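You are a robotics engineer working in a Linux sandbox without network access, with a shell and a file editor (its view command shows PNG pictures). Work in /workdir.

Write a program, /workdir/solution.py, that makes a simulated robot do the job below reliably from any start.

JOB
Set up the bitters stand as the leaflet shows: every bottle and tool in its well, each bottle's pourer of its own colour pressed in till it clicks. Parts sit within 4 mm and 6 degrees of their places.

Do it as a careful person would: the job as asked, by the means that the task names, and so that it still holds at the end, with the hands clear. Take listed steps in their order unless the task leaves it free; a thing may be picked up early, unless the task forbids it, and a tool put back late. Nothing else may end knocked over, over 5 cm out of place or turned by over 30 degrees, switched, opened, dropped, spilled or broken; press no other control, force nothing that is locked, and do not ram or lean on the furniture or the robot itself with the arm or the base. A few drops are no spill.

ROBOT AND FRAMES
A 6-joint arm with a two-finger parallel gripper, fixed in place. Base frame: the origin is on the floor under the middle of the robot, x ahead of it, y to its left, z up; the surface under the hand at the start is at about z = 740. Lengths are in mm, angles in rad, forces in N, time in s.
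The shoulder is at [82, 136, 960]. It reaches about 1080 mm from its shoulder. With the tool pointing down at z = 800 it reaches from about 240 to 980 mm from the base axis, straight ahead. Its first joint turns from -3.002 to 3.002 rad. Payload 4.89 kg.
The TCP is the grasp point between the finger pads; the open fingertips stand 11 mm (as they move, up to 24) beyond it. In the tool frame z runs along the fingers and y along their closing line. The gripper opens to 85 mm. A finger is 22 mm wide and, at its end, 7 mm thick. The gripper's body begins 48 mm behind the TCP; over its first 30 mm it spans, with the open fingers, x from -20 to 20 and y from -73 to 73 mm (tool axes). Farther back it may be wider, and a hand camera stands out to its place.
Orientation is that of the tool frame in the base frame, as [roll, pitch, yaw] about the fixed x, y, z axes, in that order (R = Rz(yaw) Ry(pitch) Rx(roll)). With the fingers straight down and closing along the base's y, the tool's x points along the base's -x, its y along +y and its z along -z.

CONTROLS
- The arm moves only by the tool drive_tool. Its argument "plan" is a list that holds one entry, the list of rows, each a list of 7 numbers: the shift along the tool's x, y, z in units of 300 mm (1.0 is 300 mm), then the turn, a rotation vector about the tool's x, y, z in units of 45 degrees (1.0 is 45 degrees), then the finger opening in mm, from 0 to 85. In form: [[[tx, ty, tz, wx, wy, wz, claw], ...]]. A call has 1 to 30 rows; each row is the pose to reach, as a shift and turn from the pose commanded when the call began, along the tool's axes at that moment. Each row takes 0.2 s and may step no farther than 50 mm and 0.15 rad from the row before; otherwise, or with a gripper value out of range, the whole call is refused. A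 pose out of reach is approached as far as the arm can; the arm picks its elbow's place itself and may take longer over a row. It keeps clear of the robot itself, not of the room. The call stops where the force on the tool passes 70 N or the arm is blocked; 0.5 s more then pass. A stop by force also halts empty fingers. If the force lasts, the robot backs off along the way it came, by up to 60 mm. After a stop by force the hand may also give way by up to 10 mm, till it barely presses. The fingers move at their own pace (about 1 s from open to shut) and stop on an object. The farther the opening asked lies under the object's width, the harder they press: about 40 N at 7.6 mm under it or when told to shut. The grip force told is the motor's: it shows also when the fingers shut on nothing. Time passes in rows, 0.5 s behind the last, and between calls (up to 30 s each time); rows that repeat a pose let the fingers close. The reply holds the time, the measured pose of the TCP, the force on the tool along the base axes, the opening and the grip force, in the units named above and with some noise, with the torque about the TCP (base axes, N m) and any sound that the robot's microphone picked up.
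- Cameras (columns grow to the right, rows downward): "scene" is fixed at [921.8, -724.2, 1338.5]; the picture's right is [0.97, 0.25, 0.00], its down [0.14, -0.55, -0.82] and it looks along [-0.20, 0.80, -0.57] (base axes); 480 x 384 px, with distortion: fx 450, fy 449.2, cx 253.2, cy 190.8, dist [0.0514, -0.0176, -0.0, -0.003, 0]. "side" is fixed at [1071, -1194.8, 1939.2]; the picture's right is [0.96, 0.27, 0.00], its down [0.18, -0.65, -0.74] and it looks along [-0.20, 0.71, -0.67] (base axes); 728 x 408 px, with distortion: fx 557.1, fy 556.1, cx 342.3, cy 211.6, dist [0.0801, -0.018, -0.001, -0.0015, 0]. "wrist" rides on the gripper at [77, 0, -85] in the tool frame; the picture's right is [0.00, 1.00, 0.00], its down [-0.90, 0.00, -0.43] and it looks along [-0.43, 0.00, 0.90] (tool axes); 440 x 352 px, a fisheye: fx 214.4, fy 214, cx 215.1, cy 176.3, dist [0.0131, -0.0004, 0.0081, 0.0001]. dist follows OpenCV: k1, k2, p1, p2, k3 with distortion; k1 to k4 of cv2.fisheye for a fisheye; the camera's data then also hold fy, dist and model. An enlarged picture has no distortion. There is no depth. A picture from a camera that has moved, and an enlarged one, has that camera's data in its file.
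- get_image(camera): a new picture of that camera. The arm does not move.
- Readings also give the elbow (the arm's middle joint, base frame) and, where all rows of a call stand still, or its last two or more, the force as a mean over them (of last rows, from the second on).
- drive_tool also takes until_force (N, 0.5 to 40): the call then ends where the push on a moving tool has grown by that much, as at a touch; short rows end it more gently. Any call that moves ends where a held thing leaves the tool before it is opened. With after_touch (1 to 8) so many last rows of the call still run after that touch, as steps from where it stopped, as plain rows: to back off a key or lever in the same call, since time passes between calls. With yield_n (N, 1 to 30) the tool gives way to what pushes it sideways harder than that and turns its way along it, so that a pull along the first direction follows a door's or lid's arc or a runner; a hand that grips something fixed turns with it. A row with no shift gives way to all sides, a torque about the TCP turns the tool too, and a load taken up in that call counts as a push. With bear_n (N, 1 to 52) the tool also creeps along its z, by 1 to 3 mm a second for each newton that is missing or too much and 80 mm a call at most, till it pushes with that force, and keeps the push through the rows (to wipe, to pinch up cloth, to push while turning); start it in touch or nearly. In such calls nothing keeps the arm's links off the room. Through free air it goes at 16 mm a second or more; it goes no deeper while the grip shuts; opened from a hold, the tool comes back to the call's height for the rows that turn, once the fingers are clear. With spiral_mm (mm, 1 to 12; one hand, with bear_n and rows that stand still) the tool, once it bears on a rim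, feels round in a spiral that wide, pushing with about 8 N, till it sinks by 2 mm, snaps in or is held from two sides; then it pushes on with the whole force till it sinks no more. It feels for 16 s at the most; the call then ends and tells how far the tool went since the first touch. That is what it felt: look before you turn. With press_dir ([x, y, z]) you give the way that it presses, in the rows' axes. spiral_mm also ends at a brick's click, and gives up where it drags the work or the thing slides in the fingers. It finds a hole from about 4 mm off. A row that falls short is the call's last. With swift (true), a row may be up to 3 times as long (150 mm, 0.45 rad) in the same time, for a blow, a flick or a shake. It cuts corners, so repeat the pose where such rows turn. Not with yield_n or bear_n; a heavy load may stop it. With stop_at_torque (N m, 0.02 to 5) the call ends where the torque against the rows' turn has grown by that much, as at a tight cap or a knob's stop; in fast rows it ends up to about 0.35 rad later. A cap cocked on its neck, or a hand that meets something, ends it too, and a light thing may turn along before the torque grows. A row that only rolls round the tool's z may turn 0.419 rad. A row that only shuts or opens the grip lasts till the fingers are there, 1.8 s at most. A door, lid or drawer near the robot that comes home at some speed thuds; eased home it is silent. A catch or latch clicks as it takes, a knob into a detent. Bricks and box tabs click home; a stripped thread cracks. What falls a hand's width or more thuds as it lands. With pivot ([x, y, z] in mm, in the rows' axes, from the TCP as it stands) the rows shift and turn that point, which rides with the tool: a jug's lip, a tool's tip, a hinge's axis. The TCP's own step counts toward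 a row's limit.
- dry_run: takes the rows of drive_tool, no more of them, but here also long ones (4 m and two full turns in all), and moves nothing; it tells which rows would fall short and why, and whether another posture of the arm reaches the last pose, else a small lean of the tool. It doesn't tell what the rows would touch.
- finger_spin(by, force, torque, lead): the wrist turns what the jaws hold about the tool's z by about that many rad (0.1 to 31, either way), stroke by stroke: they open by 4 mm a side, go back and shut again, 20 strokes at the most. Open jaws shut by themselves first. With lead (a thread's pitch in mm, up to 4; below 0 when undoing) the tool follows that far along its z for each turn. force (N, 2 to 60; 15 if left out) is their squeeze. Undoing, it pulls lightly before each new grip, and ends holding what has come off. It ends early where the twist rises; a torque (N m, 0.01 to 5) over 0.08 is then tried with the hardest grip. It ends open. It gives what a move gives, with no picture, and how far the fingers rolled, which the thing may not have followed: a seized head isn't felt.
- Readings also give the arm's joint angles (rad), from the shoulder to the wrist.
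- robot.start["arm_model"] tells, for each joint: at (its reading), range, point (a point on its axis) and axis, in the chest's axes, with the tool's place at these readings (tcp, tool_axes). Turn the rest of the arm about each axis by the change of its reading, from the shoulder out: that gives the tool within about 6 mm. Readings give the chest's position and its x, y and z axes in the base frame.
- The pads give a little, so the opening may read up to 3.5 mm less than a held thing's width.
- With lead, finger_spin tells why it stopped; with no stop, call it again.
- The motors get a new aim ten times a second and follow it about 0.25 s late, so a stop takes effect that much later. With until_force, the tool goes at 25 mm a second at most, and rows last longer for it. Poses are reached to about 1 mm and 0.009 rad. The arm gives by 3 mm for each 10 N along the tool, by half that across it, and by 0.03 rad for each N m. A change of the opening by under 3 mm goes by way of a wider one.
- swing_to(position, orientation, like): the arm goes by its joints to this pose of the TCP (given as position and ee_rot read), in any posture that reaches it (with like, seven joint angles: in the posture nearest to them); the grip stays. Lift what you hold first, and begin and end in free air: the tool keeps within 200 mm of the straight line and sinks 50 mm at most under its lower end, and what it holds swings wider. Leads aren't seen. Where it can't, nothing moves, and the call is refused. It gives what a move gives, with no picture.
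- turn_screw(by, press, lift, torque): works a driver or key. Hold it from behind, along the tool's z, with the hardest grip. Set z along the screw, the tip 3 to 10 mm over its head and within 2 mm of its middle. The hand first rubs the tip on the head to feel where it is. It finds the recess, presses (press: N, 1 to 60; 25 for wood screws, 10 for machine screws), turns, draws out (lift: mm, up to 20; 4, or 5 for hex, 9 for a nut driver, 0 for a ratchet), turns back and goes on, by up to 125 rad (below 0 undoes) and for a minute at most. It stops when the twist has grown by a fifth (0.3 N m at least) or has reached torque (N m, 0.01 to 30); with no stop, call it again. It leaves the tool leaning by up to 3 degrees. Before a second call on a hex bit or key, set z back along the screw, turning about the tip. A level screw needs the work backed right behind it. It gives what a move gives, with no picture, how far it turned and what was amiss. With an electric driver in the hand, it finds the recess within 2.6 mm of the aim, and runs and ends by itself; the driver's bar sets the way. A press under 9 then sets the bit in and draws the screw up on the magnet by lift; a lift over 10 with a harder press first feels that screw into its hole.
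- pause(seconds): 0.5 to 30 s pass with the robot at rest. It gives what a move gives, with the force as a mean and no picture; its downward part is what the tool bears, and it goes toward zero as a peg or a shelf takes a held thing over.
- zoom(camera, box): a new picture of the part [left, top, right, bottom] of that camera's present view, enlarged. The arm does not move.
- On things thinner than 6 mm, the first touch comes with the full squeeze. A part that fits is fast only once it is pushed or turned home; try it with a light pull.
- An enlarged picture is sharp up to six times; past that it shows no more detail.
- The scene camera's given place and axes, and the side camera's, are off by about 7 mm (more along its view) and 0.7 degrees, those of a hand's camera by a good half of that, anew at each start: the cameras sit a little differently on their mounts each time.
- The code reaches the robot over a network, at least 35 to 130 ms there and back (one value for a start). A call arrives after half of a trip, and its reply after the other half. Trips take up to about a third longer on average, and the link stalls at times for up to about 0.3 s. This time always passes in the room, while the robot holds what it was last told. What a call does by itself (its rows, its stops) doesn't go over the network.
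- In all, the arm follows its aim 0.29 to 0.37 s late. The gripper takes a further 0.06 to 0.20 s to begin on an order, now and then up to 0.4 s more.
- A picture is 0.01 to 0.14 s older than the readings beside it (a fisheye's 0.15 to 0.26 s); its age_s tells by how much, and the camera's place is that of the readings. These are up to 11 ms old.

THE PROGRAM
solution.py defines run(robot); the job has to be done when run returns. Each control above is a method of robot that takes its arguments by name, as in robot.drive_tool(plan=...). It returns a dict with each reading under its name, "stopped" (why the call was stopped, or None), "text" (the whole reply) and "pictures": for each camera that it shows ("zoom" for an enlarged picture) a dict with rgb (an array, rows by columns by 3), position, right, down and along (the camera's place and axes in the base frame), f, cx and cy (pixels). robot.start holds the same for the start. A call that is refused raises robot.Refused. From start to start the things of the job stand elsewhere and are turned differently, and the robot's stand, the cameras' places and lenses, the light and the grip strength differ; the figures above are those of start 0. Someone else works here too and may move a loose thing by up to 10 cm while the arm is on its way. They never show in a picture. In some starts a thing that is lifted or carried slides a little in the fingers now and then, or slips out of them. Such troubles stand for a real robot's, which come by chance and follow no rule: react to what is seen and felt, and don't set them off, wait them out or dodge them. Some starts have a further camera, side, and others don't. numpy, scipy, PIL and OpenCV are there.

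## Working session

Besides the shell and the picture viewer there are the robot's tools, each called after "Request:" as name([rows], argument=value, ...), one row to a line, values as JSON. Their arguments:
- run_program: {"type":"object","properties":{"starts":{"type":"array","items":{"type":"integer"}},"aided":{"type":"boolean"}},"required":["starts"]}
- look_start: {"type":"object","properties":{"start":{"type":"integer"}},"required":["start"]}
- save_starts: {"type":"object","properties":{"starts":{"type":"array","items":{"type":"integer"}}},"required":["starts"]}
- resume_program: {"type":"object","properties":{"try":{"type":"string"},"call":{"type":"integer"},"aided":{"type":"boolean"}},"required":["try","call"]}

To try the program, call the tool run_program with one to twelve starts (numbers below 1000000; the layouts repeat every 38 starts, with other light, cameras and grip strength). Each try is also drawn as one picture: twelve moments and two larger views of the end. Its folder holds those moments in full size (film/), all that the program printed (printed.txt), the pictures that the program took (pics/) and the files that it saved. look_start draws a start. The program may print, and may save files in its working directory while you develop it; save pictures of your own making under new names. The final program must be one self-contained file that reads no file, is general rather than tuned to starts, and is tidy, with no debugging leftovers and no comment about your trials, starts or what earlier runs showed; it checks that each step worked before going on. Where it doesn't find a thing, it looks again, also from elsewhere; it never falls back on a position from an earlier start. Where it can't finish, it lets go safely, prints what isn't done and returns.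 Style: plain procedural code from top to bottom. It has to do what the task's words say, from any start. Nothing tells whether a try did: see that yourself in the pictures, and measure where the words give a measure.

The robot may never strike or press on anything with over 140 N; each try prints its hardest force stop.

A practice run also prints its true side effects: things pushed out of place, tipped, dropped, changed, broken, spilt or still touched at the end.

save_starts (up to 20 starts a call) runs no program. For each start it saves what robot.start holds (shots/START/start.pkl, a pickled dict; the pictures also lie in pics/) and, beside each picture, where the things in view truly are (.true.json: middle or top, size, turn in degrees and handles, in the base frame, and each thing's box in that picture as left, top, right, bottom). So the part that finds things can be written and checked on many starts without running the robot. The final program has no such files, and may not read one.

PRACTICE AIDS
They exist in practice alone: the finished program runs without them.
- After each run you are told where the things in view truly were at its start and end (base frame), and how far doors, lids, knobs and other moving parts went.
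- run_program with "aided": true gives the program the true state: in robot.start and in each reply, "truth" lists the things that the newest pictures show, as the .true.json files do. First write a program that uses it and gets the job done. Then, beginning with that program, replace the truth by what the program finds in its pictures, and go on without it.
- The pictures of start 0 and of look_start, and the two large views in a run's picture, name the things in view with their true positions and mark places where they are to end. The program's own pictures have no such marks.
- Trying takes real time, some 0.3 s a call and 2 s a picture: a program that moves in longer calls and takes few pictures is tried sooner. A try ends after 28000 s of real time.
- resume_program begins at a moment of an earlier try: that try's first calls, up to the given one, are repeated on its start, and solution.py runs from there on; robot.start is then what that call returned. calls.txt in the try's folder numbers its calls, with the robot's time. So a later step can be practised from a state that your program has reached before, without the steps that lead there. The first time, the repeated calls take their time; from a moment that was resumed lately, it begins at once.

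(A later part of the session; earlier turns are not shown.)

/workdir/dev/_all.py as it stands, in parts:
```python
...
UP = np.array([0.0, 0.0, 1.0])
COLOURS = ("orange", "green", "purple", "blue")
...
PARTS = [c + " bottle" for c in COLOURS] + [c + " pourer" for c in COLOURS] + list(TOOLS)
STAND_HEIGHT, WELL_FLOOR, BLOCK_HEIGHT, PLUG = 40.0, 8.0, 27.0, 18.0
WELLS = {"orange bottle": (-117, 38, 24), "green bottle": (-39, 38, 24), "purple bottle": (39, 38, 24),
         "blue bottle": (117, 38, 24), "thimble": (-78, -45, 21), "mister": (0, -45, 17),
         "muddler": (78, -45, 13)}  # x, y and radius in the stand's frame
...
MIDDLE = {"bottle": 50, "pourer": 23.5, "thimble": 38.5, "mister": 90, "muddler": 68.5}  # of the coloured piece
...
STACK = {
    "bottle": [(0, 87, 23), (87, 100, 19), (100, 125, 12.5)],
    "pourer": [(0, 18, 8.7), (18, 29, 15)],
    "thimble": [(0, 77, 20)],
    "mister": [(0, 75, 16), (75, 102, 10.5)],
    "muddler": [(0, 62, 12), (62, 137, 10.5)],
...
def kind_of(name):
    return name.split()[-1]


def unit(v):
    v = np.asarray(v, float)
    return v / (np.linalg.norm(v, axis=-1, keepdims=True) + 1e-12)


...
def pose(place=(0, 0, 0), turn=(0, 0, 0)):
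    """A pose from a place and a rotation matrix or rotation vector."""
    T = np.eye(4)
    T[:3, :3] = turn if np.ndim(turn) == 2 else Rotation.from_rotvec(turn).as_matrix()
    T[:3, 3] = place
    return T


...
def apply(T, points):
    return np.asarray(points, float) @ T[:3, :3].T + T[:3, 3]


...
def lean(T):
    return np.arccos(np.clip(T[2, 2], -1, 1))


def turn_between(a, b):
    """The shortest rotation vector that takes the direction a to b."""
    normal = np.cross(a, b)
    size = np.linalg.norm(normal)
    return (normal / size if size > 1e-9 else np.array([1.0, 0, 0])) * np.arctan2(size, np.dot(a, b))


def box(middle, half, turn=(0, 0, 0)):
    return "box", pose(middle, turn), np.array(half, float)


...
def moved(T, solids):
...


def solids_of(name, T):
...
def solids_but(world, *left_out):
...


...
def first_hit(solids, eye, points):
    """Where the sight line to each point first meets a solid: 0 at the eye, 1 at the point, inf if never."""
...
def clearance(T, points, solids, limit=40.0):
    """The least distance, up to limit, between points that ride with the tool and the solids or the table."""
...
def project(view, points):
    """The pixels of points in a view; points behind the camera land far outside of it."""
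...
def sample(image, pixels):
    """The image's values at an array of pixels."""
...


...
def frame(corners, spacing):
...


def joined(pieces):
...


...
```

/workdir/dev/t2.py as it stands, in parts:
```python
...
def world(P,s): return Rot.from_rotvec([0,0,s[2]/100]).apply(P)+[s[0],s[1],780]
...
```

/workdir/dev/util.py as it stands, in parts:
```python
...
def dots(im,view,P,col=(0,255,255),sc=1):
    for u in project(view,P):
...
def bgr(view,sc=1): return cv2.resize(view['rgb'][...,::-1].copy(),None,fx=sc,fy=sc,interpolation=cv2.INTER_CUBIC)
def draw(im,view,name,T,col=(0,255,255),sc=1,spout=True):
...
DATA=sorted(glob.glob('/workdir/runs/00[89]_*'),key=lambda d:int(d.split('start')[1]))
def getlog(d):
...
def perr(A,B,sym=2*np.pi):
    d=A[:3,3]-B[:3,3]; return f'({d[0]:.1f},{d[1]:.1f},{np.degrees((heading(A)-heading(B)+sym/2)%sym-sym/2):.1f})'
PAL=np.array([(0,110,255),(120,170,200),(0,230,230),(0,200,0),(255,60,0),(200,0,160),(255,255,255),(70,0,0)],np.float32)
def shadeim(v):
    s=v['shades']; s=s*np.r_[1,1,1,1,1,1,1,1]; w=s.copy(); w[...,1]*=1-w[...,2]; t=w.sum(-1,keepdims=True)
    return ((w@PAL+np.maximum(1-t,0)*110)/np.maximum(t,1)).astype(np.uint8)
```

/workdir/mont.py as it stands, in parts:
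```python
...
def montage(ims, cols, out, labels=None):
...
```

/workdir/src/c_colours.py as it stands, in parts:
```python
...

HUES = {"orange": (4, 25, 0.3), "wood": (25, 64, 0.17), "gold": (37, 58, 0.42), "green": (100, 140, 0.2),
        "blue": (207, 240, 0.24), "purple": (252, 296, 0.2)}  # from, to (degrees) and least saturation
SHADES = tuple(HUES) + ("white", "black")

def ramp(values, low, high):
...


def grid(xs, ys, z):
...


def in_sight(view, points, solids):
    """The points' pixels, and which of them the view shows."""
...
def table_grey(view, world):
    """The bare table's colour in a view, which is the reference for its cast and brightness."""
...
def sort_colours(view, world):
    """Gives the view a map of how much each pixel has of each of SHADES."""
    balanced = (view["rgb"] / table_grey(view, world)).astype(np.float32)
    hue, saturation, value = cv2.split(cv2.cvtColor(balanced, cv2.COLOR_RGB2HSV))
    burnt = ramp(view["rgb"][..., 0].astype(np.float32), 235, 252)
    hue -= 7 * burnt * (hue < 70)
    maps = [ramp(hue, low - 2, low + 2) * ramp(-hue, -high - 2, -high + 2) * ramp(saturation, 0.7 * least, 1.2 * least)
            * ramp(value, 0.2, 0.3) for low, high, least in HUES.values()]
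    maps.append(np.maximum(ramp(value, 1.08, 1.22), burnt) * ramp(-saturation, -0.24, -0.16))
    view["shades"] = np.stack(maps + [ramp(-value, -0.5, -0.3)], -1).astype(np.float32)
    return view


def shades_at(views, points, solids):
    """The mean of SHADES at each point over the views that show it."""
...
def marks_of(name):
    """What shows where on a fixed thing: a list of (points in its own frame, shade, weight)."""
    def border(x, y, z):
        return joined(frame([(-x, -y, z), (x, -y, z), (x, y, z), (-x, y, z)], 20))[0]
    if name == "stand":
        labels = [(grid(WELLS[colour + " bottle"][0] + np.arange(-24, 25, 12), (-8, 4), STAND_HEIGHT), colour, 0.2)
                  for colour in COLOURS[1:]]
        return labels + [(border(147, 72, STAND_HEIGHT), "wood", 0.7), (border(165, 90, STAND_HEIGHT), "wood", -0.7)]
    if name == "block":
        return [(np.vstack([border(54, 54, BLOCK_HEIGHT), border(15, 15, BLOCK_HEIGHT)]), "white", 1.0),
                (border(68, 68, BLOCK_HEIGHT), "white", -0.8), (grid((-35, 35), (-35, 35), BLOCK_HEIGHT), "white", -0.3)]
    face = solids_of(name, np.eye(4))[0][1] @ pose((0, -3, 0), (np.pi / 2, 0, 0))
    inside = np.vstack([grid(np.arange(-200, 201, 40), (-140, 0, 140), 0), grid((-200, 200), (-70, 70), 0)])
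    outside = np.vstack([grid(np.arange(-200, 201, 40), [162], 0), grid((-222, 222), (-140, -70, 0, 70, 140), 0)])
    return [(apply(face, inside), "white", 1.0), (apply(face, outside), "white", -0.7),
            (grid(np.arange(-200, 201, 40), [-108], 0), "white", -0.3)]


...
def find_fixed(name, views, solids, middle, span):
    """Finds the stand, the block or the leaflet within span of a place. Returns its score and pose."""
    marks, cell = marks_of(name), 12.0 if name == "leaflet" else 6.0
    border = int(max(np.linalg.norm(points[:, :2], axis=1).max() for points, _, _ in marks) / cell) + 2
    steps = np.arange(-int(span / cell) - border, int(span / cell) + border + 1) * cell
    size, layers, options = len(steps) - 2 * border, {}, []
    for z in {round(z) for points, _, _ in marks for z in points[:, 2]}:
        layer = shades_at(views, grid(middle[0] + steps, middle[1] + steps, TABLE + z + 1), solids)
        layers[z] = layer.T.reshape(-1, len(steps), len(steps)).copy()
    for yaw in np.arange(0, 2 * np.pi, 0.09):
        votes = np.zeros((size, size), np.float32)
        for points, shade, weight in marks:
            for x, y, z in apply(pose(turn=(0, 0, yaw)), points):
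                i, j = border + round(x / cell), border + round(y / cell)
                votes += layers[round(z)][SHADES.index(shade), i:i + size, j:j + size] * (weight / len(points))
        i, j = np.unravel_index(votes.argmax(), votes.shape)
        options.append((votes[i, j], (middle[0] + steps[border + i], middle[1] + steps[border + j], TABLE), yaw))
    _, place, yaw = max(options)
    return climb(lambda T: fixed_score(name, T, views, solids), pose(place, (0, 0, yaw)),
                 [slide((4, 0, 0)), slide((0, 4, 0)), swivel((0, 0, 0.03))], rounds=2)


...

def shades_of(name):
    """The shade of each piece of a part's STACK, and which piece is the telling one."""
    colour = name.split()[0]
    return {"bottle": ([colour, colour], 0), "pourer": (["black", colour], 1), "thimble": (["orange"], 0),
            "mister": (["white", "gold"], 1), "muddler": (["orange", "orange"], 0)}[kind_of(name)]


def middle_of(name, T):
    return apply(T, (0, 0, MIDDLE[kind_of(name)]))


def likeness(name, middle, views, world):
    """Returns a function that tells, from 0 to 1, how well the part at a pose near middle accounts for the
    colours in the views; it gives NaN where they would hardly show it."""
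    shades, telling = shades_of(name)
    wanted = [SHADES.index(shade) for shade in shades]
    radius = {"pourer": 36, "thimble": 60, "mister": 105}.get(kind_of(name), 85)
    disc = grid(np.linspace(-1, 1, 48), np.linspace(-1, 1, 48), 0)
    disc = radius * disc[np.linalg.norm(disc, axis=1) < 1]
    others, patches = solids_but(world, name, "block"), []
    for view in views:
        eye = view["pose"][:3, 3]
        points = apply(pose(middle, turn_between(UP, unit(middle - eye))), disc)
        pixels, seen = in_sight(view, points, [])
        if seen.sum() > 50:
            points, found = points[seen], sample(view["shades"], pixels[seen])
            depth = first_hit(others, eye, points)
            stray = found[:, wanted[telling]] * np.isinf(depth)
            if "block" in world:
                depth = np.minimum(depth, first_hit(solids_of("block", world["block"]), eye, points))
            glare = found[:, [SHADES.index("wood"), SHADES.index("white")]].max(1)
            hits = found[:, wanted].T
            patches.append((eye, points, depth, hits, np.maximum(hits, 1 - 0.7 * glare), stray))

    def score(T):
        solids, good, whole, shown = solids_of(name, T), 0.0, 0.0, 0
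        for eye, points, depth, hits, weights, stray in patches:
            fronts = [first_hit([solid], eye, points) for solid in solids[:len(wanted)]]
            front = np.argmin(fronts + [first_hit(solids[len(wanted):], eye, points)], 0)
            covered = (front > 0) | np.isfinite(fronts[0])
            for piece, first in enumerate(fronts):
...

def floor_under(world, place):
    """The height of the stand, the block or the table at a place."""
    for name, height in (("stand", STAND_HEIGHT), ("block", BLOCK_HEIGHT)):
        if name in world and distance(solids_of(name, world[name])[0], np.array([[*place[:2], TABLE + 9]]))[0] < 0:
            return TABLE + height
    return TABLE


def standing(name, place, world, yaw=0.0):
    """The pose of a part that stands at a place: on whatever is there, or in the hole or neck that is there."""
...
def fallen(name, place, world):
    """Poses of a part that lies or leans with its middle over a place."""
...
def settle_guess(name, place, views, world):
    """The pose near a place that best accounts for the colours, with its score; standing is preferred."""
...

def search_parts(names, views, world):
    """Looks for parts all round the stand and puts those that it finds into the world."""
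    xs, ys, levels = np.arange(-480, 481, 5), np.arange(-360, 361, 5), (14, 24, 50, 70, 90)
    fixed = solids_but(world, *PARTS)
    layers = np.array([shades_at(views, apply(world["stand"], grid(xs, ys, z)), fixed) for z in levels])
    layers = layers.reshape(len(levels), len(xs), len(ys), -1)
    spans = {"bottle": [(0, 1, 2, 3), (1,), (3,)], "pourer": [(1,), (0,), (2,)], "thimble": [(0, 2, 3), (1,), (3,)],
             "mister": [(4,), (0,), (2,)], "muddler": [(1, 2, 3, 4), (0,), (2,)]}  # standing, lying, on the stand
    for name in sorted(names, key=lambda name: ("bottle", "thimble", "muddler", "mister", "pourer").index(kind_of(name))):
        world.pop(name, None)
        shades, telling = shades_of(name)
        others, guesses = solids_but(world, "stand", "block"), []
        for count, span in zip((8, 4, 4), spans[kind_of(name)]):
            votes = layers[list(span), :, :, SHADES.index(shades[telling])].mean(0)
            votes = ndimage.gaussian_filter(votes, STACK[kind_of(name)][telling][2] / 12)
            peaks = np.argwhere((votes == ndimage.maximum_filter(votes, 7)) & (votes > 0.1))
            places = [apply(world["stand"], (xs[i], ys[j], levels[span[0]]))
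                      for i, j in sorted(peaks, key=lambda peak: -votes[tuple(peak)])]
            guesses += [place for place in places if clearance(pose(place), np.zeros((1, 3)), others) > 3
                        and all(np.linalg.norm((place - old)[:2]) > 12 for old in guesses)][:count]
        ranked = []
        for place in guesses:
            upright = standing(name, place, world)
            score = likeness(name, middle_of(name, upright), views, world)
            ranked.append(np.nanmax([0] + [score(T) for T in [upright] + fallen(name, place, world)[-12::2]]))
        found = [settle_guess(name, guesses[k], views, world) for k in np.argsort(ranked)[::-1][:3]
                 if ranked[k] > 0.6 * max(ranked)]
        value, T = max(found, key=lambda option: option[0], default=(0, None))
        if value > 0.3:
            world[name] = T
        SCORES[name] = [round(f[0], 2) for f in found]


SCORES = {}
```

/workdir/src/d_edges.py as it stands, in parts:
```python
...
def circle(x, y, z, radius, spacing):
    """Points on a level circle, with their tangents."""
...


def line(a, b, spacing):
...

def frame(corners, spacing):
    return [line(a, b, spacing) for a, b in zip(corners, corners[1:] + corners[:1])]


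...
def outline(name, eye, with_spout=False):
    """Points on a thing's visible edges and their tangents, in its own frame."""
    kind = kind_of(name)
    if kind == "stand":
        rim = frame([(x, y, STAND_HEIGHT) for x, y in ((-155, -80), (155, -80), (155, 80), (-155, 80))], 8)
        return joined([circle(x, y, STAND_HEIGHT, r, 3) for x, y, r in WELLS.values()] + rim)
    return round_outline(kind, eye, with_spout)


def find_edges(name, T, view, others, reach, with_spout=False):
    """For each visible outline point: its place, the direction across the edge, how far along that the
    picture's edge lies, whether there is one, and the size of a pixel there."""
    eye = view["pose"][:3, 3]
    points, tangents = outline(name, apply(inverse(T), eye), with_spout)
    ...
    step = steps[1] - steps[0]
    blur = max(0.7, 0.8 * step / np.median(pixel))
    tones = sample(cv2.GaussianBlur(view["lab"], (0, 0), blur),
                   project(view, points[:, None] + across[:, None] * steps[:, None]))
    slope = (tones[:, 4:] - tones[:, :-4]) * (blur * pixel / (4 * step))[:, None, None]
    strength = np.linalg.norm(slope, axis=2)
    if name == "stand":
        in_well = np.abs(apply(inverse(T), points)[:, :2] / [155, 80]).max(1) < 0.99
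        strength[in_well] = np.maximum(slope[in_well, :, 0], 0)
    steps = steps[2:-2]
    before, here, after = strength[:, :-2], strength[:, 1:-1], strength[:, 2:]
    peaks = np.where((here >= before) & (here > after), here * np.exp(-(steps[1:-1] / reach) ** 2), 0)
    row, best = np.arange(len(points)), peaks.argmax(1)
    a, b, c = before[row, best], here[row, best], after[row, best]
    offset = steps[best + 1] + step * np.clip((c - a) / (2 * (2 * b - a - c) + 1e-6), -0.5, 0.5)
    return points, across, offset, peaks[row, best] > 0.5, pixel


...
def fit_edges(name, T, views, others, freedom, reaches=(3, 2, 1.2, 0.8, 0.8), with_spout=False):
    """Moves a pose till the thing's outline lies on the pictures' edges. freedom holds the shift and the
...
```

```bash
cd /workdir && python3 - <<'E'
s=open('src/c_colours.py').read()
a=s.index('def shades_of'); b=s.index('def floor_under')
new='''def shades_of(name):
    """The shade of each piece of a part's STACK, and which piece is the telling one."""
    colour = name.split()[0]
    return {"bottle": ([colour, colour], 0), "pourer": (["black", colour], 1), "thimble": (["orange"], 0),
            "mister": (["white", "gold"], 1), "muddler": (["orange", "orange"], 0)}[kind_of(name)]


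def middle_of(name, T):
    return apply(T, (0, 0, MIDDLE[kind_of(name)]))


def lookalikes(name, shade, world):
    """The solids of other things that show a shade too."""
    solids = [box((WELLS[colour + " bottle"][0], -2, STAND_HEIGHT), (34, 13, 1)) for colour in COLOURS if colour == shade]
    names = [other for other in world if other != name and (
        other == "leaflet" or (other, shade) == ("block", "white") or other in PARTS and shade in shades_of(other)[0])]
    return moved(world["stand"], solids) + [solid for other in names for solid in solids_of(other, world[other])]


@functools.cache
def rims_of(kind):
    """Points on the two rims of each of a part's cylinders."""
    ring = np.array([(np.cos(a), np.sin(a), z) for z in (-1, 1) for a in np.arange(16) * np.pi / 8])
    return np.array([apply(T, ring * half) for _, T, half in solids_of(kind, np.eye(4))])


def likeness(name, middle, views, world, size=56):
    """Returns a function that tells, from 0 to 1, how well the part at a pose near middle accounts for the
    colours in the views; it gives NaN where they would hardly show it."""
    (shades, telling), rims = shades_of(name), rims_of(kind_of(name))
    cell = 2 * {"pourer": 38, "thimble": 66, "mister": 110}.get(kind_of(name), 95) / size
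    steps = (np.arange(size) - size / 2) * cell
    others, frames, tables = solids_but(world, name), [], []
    alike = {shade: lookalikes(name, shade, world) for shade in shades}
    for view in views:
        eye = view["pose"][:3, 3]
        facing = pose(eye, turn_between(UP, unit(middle - eye))) @ np.diag([1, 1, np.linalg.norm(middle - eye), 1])
        points = apply(facing, grid(steps, steps, 1))
        pixels, seen = in_sight(view, points, others)
        if seen.sum() < 50:
            continue
        found = dict(zip(SHADES, sample(view["shades"], pixels).T))
        glare = np.maximum(found["wood"], found["white"])
        table = np.zeros((len(rims) + 1, len(points), 3), np.float32)  # by cylinder: hits, what is due, area
        for piece, shade in enumerate(shades):
            fresh = np.isinf(first_hit(alike[shade], eye, points))
            hit = found[shade] * (0.5 + 0.5 * found["vivid"] if name == "orange bottle" else 1)
            due = np.maximum(found[shade], 1 - 0.7 * glare) - 0.9 * found[shade] * ~fresh
            table[piece] = np.c_[hit * np.where(fresh, 1, 0.1), due, 1 + 0 * due] * (1 if shade == shades[telling] else 0.4)
            if piece == telling:
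                clean = shade not in ("orange", "gold") or np.isinf(first_hit(solids_of("stand", world["stand"]), eye, points))
                table[-1, :, 1] = 0.6 * found[shade] * fresh * clean
        frames.append(np.linalg.inv(facing))
        tables.append(table * seen[:, None])
    if not tables:
        return lambda T: np.nan
    frames, tables, heights = np.array(frames), np.concatenate(tables, 1), rims[..., 2].mean(1)
    eyes = np.linalg.inv(frames)[:, :3, 3]

    def score(T):
        p = apply(T, rims.reshape(-1, 3)) @ frames[:, :3, :3].transpose(0, 2, 1) + frames[:, None, :3, 3]
        corners = (p[..., 1::-1] / p[..., 2:] / cell + size / 2).reshape(len(frames), len(rims), -1, 2)
        corners = np.ascontiguousarray(np.clip(corners, -500, 500) * 16, np.int32)
        labels = np.full((len(frames), size, size), len(rims), np.uint8)
        for label, outlines, level in zip(labels, corners, (eyes - T[:3, 3]) @ T[:3, 2]):
            for piece in np.argsort(-np.abs(heights - level)):
                cv2.fillConvexPoly(label, cv2.convexHull(outlines[piece]), int(piece), shift=4)
        hits, due, area = tables[labels.ravel(), np.arange(labels.size)].sum(0)
        return hits / max(due, 0.4 * area) if area > 60 else np.nan
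    return score


'''
s=s[:a]+new+s[b:]
s=s.replace('''HUES = {"orange": (4, 25, 0.3), "wood"''','''HUES = {"orange": (4, 25, 0.3), "vivid": (4, 27, 0.72), "wood"''').replace('''0.42), "green": (100, 140, 0.2),
        "blue"''','''0.42),
        "green": (100, 140, 0.2), "blue"''').replace('''0.2)}  # from, to (degrees) and least saturation''','''0.2)}  # degrees, least saturation''')
s=s.replace("ramp(saturation, 0.7 * least, 1.2 * least)","ramp(saturation - least, -0.07, 0.05)")
open('src/c_colours.py','w').write(s)
E
cd dev && sed -i 's/PAL=np.array(\[(0,110,255),/PAL=np.array([(0,110,255),(0,0,255),/; s/s=s\*np.r_\[1,1,1,1,1,1,1,1\]; w=s.copy(); w\[...,1\]\*=1-w\[...,2\]/w=s.copy(); w[...,2]*=1-w[...,3]/' util.py
cat > t6.py <<'E'
from util import *
ims=[]
for d in DATA[7:9]:
    D=getlog(d); W=D['W']
    for v in [v for v in D['log'] if v['tag']=='survey'][:4]:
        im=bgr(v,1.3); face=solids_of('leaflet',W['leaflet'])
        for _,T,h in face:
            c=[(-h[0],-h[1],-h[2]),(h[0],-h[1],-h[2]),(h[0],-h[1],h[2]),(-h[0],-h[1],h[2])] if h[2]>5 else [(-h[0],-h[1],0),(h[0],-h[1],0),(h[0],h[1],0),(-h[0],h[1],0)]
            dots(im,v,apply(T,joined(frame(c,8))[0]),(0,0,255) if h[2]>5 else (255,0,0),1.3)
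        ims.append(im)
montage(ims,4,'../v/a.png')
E
python3 t6.py
```

```text
(no output)
```

View /workdir/v/a.png

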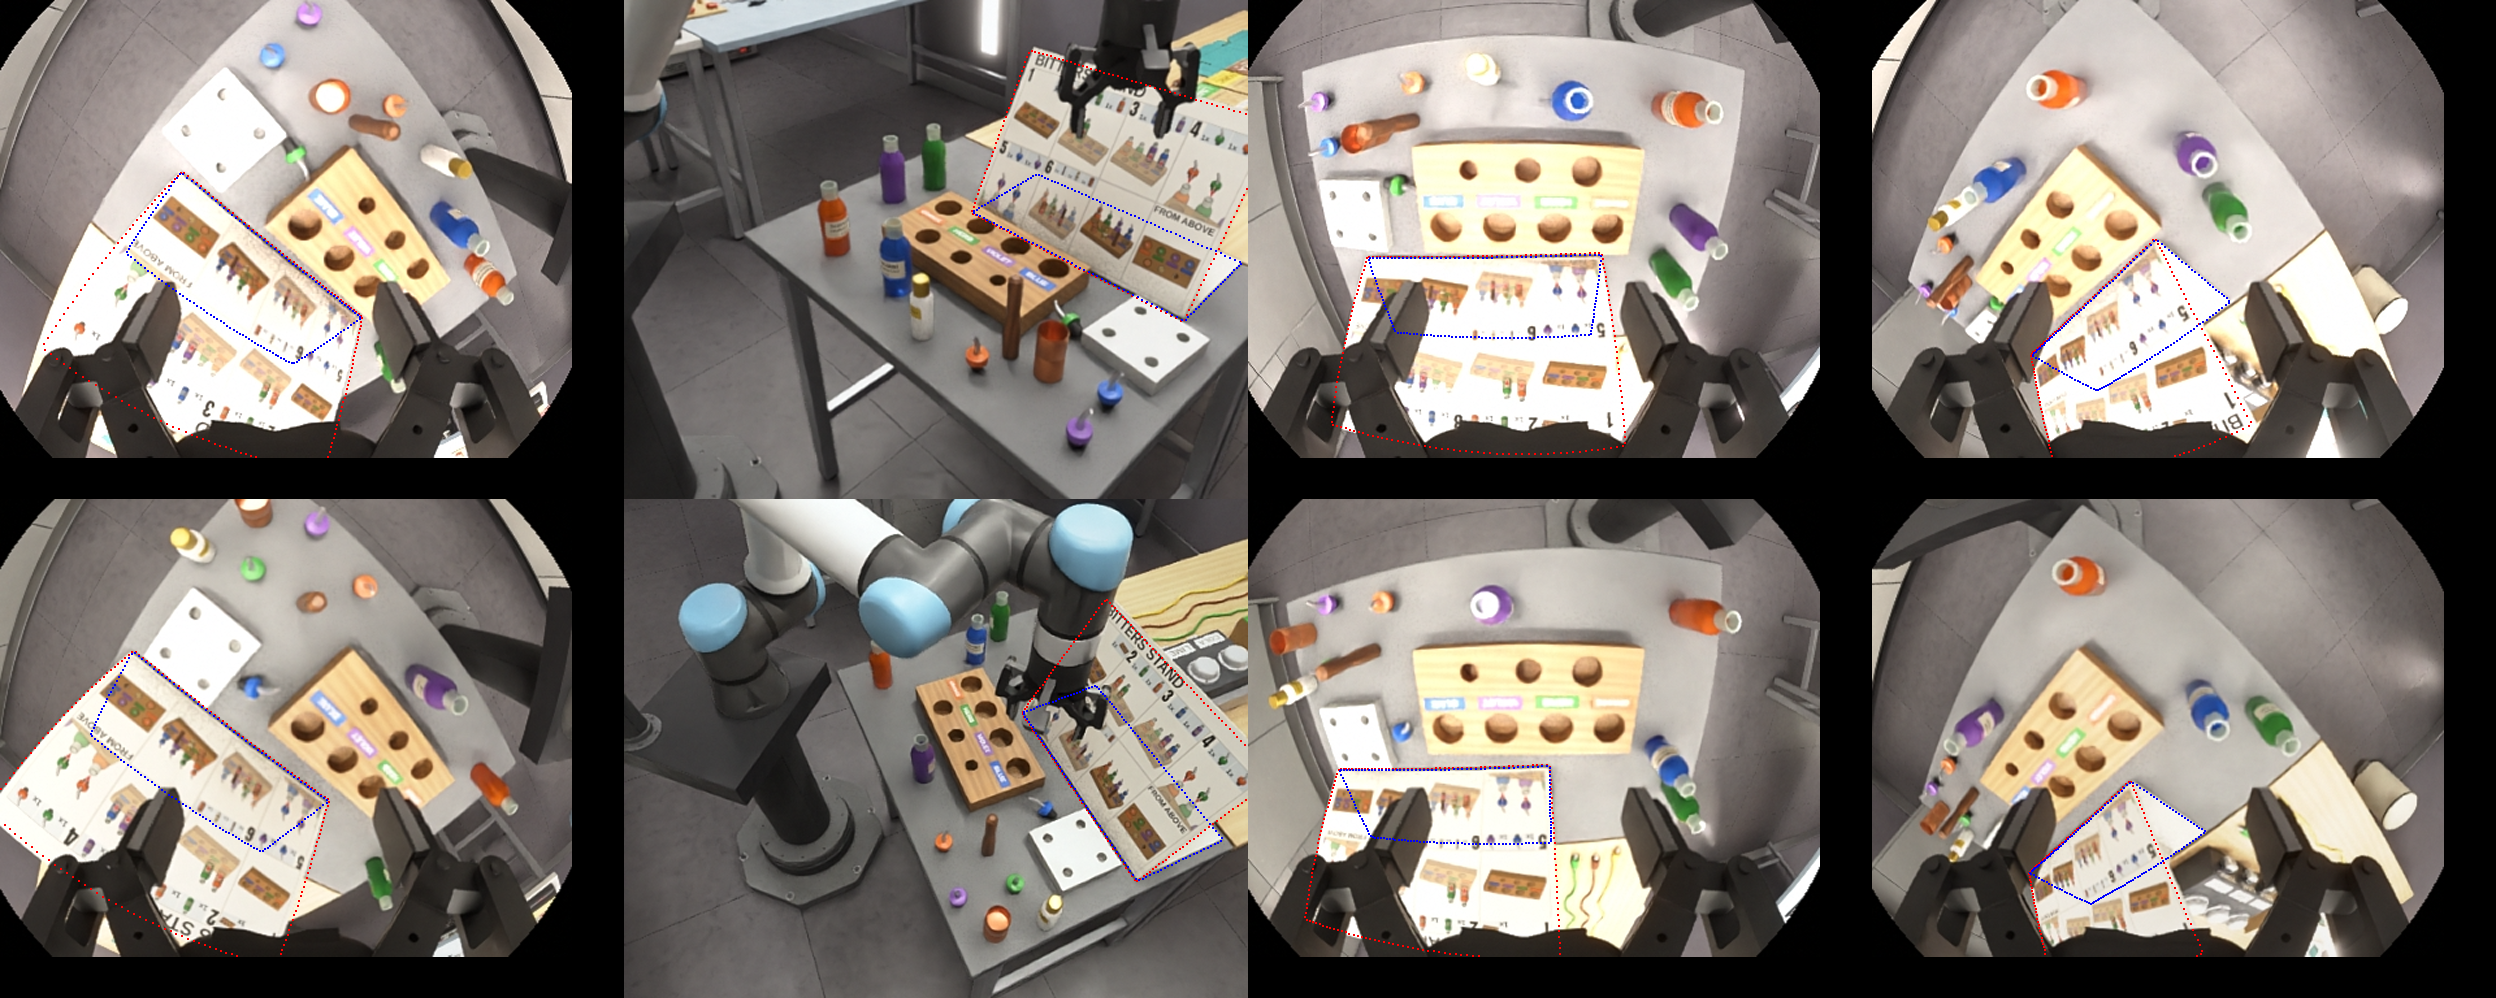

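```bash
cd /workdir && python3 - <<'E'
s=open('src/c_colours.py').read()
s=s.replace('''    balanced = (view["rgb"] / table_grey(view, world)).astype(np.float32)
    hue, saturation, value = cv2.split(cv2.cvtColor(balanced, cv2.COLOR_RGB2HSV))
''','''    grey = table_grey(view, world)
    hue, saturation, value = cv2.split(cv2.cvtColor((view["rgb"] / grey).astype(np.float32), cv2.COLOR_RGB2HSV))
''')
s=s.replace('''    maps.append(np.maximum(ramp(value, 1.08, 1.22), burnt) * ramp(-saturation, -0.24, -0.16))
''','''    room = np.clip(255 / grey[1] - 1, 0.04, 0.26)
    maps.append(ramp(view["rgb"][..., 1] / grey[1], 1 + 0.35 * room, 1 + 0.85 * room) * ramp(-saturation, -0.24, -0.16))
''')
s=s.replace('''    return [(apply(face, inside), "white", 1.0), (apply(face, outside), "white", -0.7),
            (grid(np.arange(-200, 201, 40), [-108], 0), "white", -0.3)]''','''    return [(apply(face, inside), "white", 1.0), (apply(face, inside), "wood", 0.5), (apply(face, outside), "white", -0.5),
            (grid(np.arange(-200, 201, 40), [-108], 0), "white", -0.6)]''')
s=s.replace('''grid(np.arange(-200, 201, 40), (-140, 0, 140), 0), grid((-200, 200), (-70, 70), 0)''','''grid(np.arange(-200, 201, 40), (-142, -120, 125), 0), grid((-200, 200), (-70, 0, 70), 0)''')
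open('src/c_colours.py','w').write(s)
s=open('src/d_edges.py').read()
s=s.replace('''    if kind == "stand":
        rim = frame([(x, y, STAND_HEIGHT) for x, y in ((-155, -80), (155, -80), (155, 80), (-155, 80))], 8)
        return joined([circle(x, y, STAND_HEIGHT, r, 3) for x, y, r in WELLS.values()] + rim)
''','''    if kind == "stand":
        return joined([circle(x, y, STAND_HEIGHT, r, 3) for x, y, r in WELLS.values()] + border(155, 80, STAND_HEIGHT, 8))
    if kind == "block":
        holes = [circle(x, y, z, 9.5, 4) for x, y, z in grid((-35, 35), (-35, 35), BLOCK_HEIGHT)]
        return joined(holes + border(60, 60, BLOCK_HEIGHT, 6))
    if kind == "leaflet":
        corners = apply(solids_of(name, np.eye(4))[0][1], [(x, -2.5, z) for x, z in
                                                           ((210, 140), (210, -150), (-210, -150), (-210, 140))])
        return joined([line(a, b, 8) for a, b in zip(corners, corners[1:])])
''')
s=s.replace('''def frame(corners, spacing):
    return [line(a, b, spacing) for a, b in zip(corners, corners[1:] + corners[:1])]
''','''def border(x, y, z, spacing):
    """The sides of a level rectangle, clockwise."""
    corners = [(-x, -y, z), (-x, y, z), (x, y, z), (x, -y, z)]
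    return [line(a, b, spacing) for a, b in zip(corners, corners[1:] + corners[:1])]
''')
s=s.replace('''        strength[in_well] = np.maximum(slope[in_well, :, 0], 0)
''','''        strength[in_well] = np.maximum(slope[in_well, :, 0], 0)
    elif name not in PARTS:
        strength = np.maximum(slope[..., 0], 0)
''')
open('src/d_edges.py','w').write(s)
s=open('src/c_colours.py').read()
s=s.replace('''    def border(x, y, z):
        return joined(frame([(-x, -y, z), (x, -y, z), (x, y, z), (-x, y, z)], 20))[0]
''','''    def ring(x, y, z):
        return joined(border(x, y, z, 20))[0]
''')
for a in ('147, 72','165, 90','54, 54','15, 15','68, 68'): s=s.replace('border('+a,'ring('+a)
s=s.replace("    border = int(max(","    edge = int(max(").replace("- border, int(span / cell) + border","- edge, int(span / cell) + edge").replace("2 * border","2 * edge").replace("border + round","edge + round").replace("steps[border +","steps[edge +")
open('src/c_colours.py','w').write(s)
E
cd dev && cat > t6.py <<'E'
from util import *
for d in DATA[int(sys.argv[1])::2]:
    D=getlog(d); V=[v for v in D['log'] if v['tag'] in('survey','stand')]; W={'stand':D['stand']}; t0=time.time(); o=[]
    for v in V: sort_colours(v,W)
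    for n in ('leaflet','block'):
        s,T=find_fixed(n,V,solids_but(W),W['stand'][:3,3],450); sym=np.pi/2 if n=='block' else 2*np.pi
        W[n],sh=fit_edges(n,T,V,solids_but(W),(20,20,1e-3,1e-5,1e-5,0.1),(16,12,8,5,3,2))
        o.append(f"{n} {s:.2f} {perr(T,D['W'][n],sym)} {sh:.2f} {perr(W[n],D['W'][n],sym)}")
    for v in V: sort_colours(v,W)
    t1=time.time(); search_parts(PARTS,V,W)
    print(D['n'],*o,round(t1-t0,1),round(time.time()-t1,1))
    for n in PARTS:
        t=D['truth'][n]
        if n not in W: print('   ',n,'MISSING',SCORES[n]); continue
        e=apply(W[n],(0,0,t['size'][2]/2))-t['centre']
        if np.linalg.norm(e)>4.5 or abs(np.degrees(lean(W[n]))-t['tilt'])>15 or max(SCORES[n])<0.6: print('   ',n,e.round(1),round(np.degrees(lean(W[n]))),t['tilt'],np.array(SCORES[n]))
E
cat > par.sh <<'E'
export OMP_NUM_THREADS=1 OPENBLAS_NUM_THREADS=1; python3 $1 0 > /tmp/o0 2>&1 & python3 $1 1 > /tmp/o1 2>&1; wait; cat /tmp/o0 /tmp/o1
E
sh par.sh t6.py
```

```text
0 leaflet 0.63 (11.7,0.5,1.3) 0.67 (2.8,4.1,0.1) block 0.88 (-1.3,-2.5,1.9) 0.92 (0.2,1.0,0.1) 4.8 25.9
    orange bottle [-1.8  2.6  0.5] 0 0 [0.58 0.38]
    mister [-109.2  682.   -30. ] 97 0 [0.87 0.81 0.62]
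3 leaflet 0.69 (9.3,2.1,0.3) 0.79 (2.8,4.2,-0.1) block 0.89 (3.3,1.1,-1.3) 0.78 (-0.0,0.5,-0.0) 5.1 30.0
    orange bottle [ 0.6 -1.6  0.5] 0 0 [0.43 0.4  0.41]
    green bottle [5.5 2.6 0.5] 0 0 [0.61 0.59 0.6 ]
    blue bottle [-0.4  4.7  0.5] 0 0 [0.67 0.66 0.67]
    orange pourer [ 4.3 -2.9  2.5] 0 36 [0.83]
7 leaflet 0.75 (-1.4,3.9,0.3) 0.77 (2.5,4.6,0.3) block 0.88 (-3.4,-1.1,-1.6) 0.83 (-0.9,1.2,0.3) 4.5 20.5
    orange bottle [-1.2  1.1  0.5] 0 0 [0.52 0.32]
    green bottle [-2.   5.9  0.5] 0 0 [0.81]
    mister [-27.1 654.1 -28.9] 84 0 [0.58 0.63 0.58]
    muddler [1.6 1.3 0.5] 0 0 [0.55]
10 leaflet 0.71 (7.3,1.5,1.3) 0.84 (2.4,5.6,0.1) block 0.86 (0.3,0.5,2.5) 0.92 (-0.3,0.3,0.0) 5.0 23.0
    green bottle [-1.2  4.9  0.5] 0 0 [0.8]
    mister [0.4 0.9 0. ] 0 0 [0.54 0.55]
15 leaflet 0.65 (1.1,8.8,1.3) 0.75 (2.9,4.6,-0.2) block 0.89 (-4.9,1.8,-1.2) 0.87 (-0.4,2.2,0.2) 4.5 21.0
    green bottle [-4.5  6.6  0.5] 0 0 [0.74]
    mister [-124.5  710.3  -29.7] 102 0 [0.71 0.68 0.71]
    muddler [-0.  -1.6  0.5] 0 0 [0.57]
20 leaflet 0.54 (9.5,6.4,-0.4) 0.73 (1.8,3.9,0.1) block 0.93 (-6.5,-0.6,-0.4) 0.78 (-1.9,0.5,-0.2) 4.4 23.0
    orange bottle [-4.2 -0.1  0.5] 0 0 [0.57 0.57 0.36]
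    green bottle [-5.6  3.8  0.5] 0 0 [0.79]
    mister [-0.5  1.8  0. ] 0 0 [0.56]
37 leaflet 0.48 (0.3,8.8,1.6) 0.78 (3.0,3.7,-0.1) block 0.88 (-1.7,-1.2,-1.0) 0.88 (0.0,-0.5,-0.1) 4.0 30.7
    orange bottle [ 1.3 -0.4  0.5] 0 0 [0.48 0.49]
    green bottle [-5.2  3.4  0.5] 0 0 [0.65 0.65 0.66]
    mister [154.7 528.  -24.9] 118 0 [0.87 0.83 0.59]
2 leaflet 0.65 (6.7,-4.2,0.3) 0.63 (2.8,3.5,0.3) block 0.89 (1.7,0.8,2.4) 0.78 (-0.8,-0.4,0.5) 5.0 24.9
    orange bottle [-1.6 -0.1  0.5] 0 0 [0.56 0.45 0.56]
    green pourer [2.6 2.2 2.6] 69 90 [0.7]
    mister [-54.4 665.8 -22.1] 109 0 [0.87 0.85 0.61]
    muddler [ 0.9 -4.5  0.5] 0 0 [0.63]
4 leaflet 0.70 (9.7,5.4,0.4) 0.77 (2.8,3.9,0.2) block 0.94 (-2.3,1.4,0.3) 0.89 (-0.0,0.8,-0.1) 5.1 19.4
    orange bottle [3.4 2.7 0.5] 0 0 [0.57 0.38]
    blue pourer [-0.3  0.5  1.8] 67 90 [0.7]
    mister [186.5 547.2   0. ] 0 0 [0.73 0.72 0.72]
8 leaflet 0.65 (8.6,2.4,1.3) 0.69 (2.2,3.9,0.5) block 0.91 (-3.4,0.4,-1.5) 0.86 (-0.6,-0.3,0.0) 4.7 26.6
    mister [-60.3 727.7  -2.6] 146 0 [0.83 0.65 0.78]
13 leaflet 0.53 (11.0,-5.7,2.7) 0.72 (2.6,4.3,-0.5) block 0.85 (-2.0,3.3,-1.5) 0.80 (-0.2,1.3,0.6) 4.2 22.8
    orange bottle [-2.1  1.7  0.5] 0 0 [0.57 0.33]
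    green bottle [-1.8  5.5  0.5] 0 0 [0.8]
    purple bottle [-0.9  6.1  0.5] 0 0 [0.84]
    mister [159.7 551.9 -31. ] 90 0 [0.77 0.8  0.66]
17 leaflet 0.51 (6.1,9.6,-0.6) 0.73 (2.4,2.8,-0.4) block 0.94 (-2.9,1.6,0.6) 0.93 (-0.8,-0.2,0.4) 4.5 27.4
    green bottle [-2.3  4.9  0.5] 0 0 [0.66 0.66 0.67]
    mister [537.7 190.6   0. ] 0 0 [0.58 0.71]
    muddler [ 0.1 -3.3  0.5] 0 0 [0.57]
23 leaflet 0.68 (12.8,1.9,-0.4) 0.77 (3.6,4.3,-0.0) block 0.90 (5.8,-0.1,-0.1) 0.82 (0.5,0.4,0.0) 4.8 20.8
    orange bottle [-1.7  4.5  0.5] 0 0 [0.62]
    purple bottle [0.6 5.2 0.5] 0 0 [0.79]
    orange pourer [ 44.6 276.    8.5] 0 0 [0.76 0.76]
    mister [ 83.5 618.8 -25.3] 111 0 [0.76 0.77 0.69]
```

```bash
cd /workdir && python3 - <<'E'
s=open('src/c_colours.py').read()
s=s.replace('"vivid": (4, 27, 0.72)','"vivid": (4, 27, 0.68)').replace('(0.5 + 0.5 * found["vivid"]','(0.6 + 0.4 * found["vivid"]')
s=s.replace('SHADES = tuple(HUES) + ("white", "black")','SHADES = tuple(HUES) + ("white", "black", "any")')
s=s.replace('maps + [ramp(-value, -0.5, -0.3)], -1','maps + [ramp(-value, -0.5, -0.3), np.ones_like(value)], -1')
a=s.index('def search_parts')
s=s[:a]+'''def search_parts(names, views, world):
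    """Looks for parts all round the stand and puts those that it finds into the world. Returns their scores."""
    xs, ys, levels = np.arange(-480, 481, 5), np.arange(-360, 361, 5), (14, 24, 50, 70, 90, 1)
    fixed, scores = solids_but(world, *PARTS), {}
    layers = np.array([shades_at(views, apply(world["stand"], grid(xs, ys, z)), fixed) for z in levels])
    layers = dict(zip(SHADES, layers.transpose(2, 0, 1).reshape(-1, len(levels), len(xs), len(ys))))
    pale = ndimage.gaussian_filter(layers["white"][-1] + layers["wood"][-1] - 0.4 * layers["any"][-1], 12)
    spans = {"bottle": [(0, 1, 2, 3), (1,), (3,)], "thimble": [(0, 2, 3), (1,), (3,)],
             "muddler": [(1, 2, 3, 4), (0,), (2,)], "mister": [(4,), (0,), (2,)],
             "pourer": [(1,), (0,), (2,)]}  # the levels that it fills standing, lying and lying on the stand
    for name in sorted(names, key=lambda name: list(spans).index(kind_of(name))):
        world.pop(name, None)
        shades, telling = shades_of(name)
        others, guesses, ranks = solids_but(world, "stand", "block"), [], []
        for count, span in zip((6, 3, 3), spans[kind_of(name)]):
            votes = layers[shades[telling]][list(span)].mean(0) * (pale < 0)  # only over the grey table
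            votes = ndimage.gaussian_filter(votes, STACK[kind_of(name)][telling][2] / 12)
            peaks = np.argwhere((votes == ndimage.maximum_filter(votes, 7)) & (votes > 0.1))
            peaks = [(votes[i, j], apply(world["stand"], (xs[i], ys[j], levels[span[0]]))) for i, j in peaks]
            peaks = sorted((peak for peak in peaks if clearance(pose(peak[1]), np.zeros((1, 3)), others) > 3),
                           key=lambda peak: -peak[0])
            guesses += [place for vote, place in peaks[:count] if vote > 0.45 * peaks[0][0]
                        and all(np.linalg.norm((place - old)[:2]) > 20 for old in guesses)]
        for place in guesses:
            upright = standing(name, place, world)
            score = likeness(name, middle_of(name, upright), views, world)
            ranks.append(np.nanmax([0] + [score(T) for T in [upright] + fallen(name, place, world)[-12::2]]))
        found = [settle_guess(name, guesses[k], views, world) for k in np.argsort(ranks)[::-1][:3]
                 if ranks[k] > 0.7 * max(ranks)]
        scores[name], T = max(found, key=lambda option: option[0], default=(0, None))
        if scores[name] > 0.3:
            world[name] = T
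    return scores
'''
open('src/c_colours.py','w').write(s)
E
cd dev && cat > t6.py <<'E'
from util import *
for d in DATA[int(sys.argv[1])::2]:
    D=getlog(d); V=[v for v in D['log'] if v['tag'] in('survey','stand')]; W={'stand':D['stand']}; t0=time.time(); o=[]
    for v in V: sort_colours(v,W)
    for n in ('leaflet','block'):
        s,T=find_fixed(n,V,solids_but(W),W['stand'][:3,3],450); sym=np.pi/2 if n=='block' else 2*np.pi
        W[n],sh=fit_edges(n,T,V,solids_but(W),(20,20,1e-3,1e-5,1e-5,0.1),(16,12,8,5,3,2))
    for v in V: sort_colours(v,W)
    t1=time.time(); S=search_parts(PARTS,V,W)
    print(D['n'],*o,round(t1-t0,1),round(time.time()-t1,1))
    pickle.dump(W,open(d+'/W.pkl','wb'))
    for n in PARTS:
        t=D['truth'][n]
        if n not in W: print('   ',n,'MISSING',S[n]); continue
        e=apply(W[n],(0,0,t['size'][2]/2))-t['centre']
        T,sh=fit_edges(n,W[n],V,solids_but(W,n),(5,5,1e-3,1e-5,1e-5,1e-5),(5,3,2))
        e2=apply(T,(0,0,t['size'][2]/2))-t['centre']
        if np.linalg.norm(e2)>2.5 or abs(np.degrees(lean(W[n]))-t['tilt'])>15 or S[n]<0.55: print('   ',n,e.round(1),e2.round(1),round(sh,2),round(np.degrees(lean(W[n]))),t['tilt'],round(float(S[n]),2))
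E
sh par.sh t6.py
```

```text
0 4.2 11.5
    purple pourer [-0.6  0.5  3.2] [-0.4  0.8  3.1] 0.81 59 67 0.8
3 4.5 16.1
    orange bottle [ 0.6 -1.6  0.5] [-0.   0.4  0.5] 0.92 0 0 0.47
    orange pourer [ 4.3 -2.9  2.5] [ 4.3 -3.1  2.5] 0.8 0 36 0.83
7 4.3 10.3
    purple pourer [-0.9  2.6  2.6] [-0.1  3.1  2.2] 0.76 81 90 0.7
    mister [-21.7 616.5 -30.9] [-23.7 615.2 -32.2] 0.37 96 0 0.58
10 4.1 12.8
    mister [ 0.8 -0.7  0. ] [-0.4  0.5  0. ] 0.94 0 0 0.54
15 4.1 10.9
    mister [0.7 0.4 0. ] [-0.1  1.7  0. ] 0.88 0 0 0.55
20 4.7 13.8
37 4.4 16.6
    orange bottle [-0.3 -1.6  0.5] [-0.1 -0.9  0.5] 0.92 0 0 0.53
2 4.4 12.4
    green pourer [2.6 2.2 2.6] [3.2 2.4 1.7] 0.69 69 90 0.7
4 4.2 11.4
    blue pourer [-0.3  0.5  1.8] [-0.4  1.1  2.7] 0.81 67 90 0.7
8 4.3 13.5
13 3.7 9.6
    green pourer [-1.2  2.2  3. ] [-0.8  2.5  2.9] 0.74 73 85 0.73
17 4.6 13.0
    purple pourer [-1.5 -1.7  0.6] [-1.3 -2.2  0.4] 0.9 87 90 0.68
    blue pourer [-0.5 -1.4  4. ] [-0.4 -1.9  1.7] 0.81 78 90 0.7
23 5.3 12.2
```

```bash
cd /workdir/dev && cat > t6.py <<'E'
from util import *
ims=[]
for d in DATA[0:13:2]:
    D=getlog(d); W=D['W']
    for n in ('orange pourer','purple pourer','green pourer')[:2+0]:
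        if D['truth'][n]['tilt']: n='blue pourer'
        if D['truth'][n]['tilt']: continue
        vs=[v for v in D['log'] if v['tag']==n]
        for v in vs:
            T,sh=fit_edges(n,W[n],[v],solids_but(W,n),(3,3,1e-3,1e-5,1e-5,1e-5))
            u=project(v,apply(T,(0,0,42))); x,y=np.clip(u.astype(int),110,330)
            im=bgr(v,1.2); im2=draw(im.copy(),v,n,T,(0,255,255),1.2)
            x,y=int(x*1.2),int(y*1.2)
            ims.append(cv2.addWeighted(im,.5,im2,.5,0)[y-130:y+130,x-110:x+110])
montage(ims[:24],8,'../v/a.png')
E
python3 t6.py
```

```text
(no output)
```

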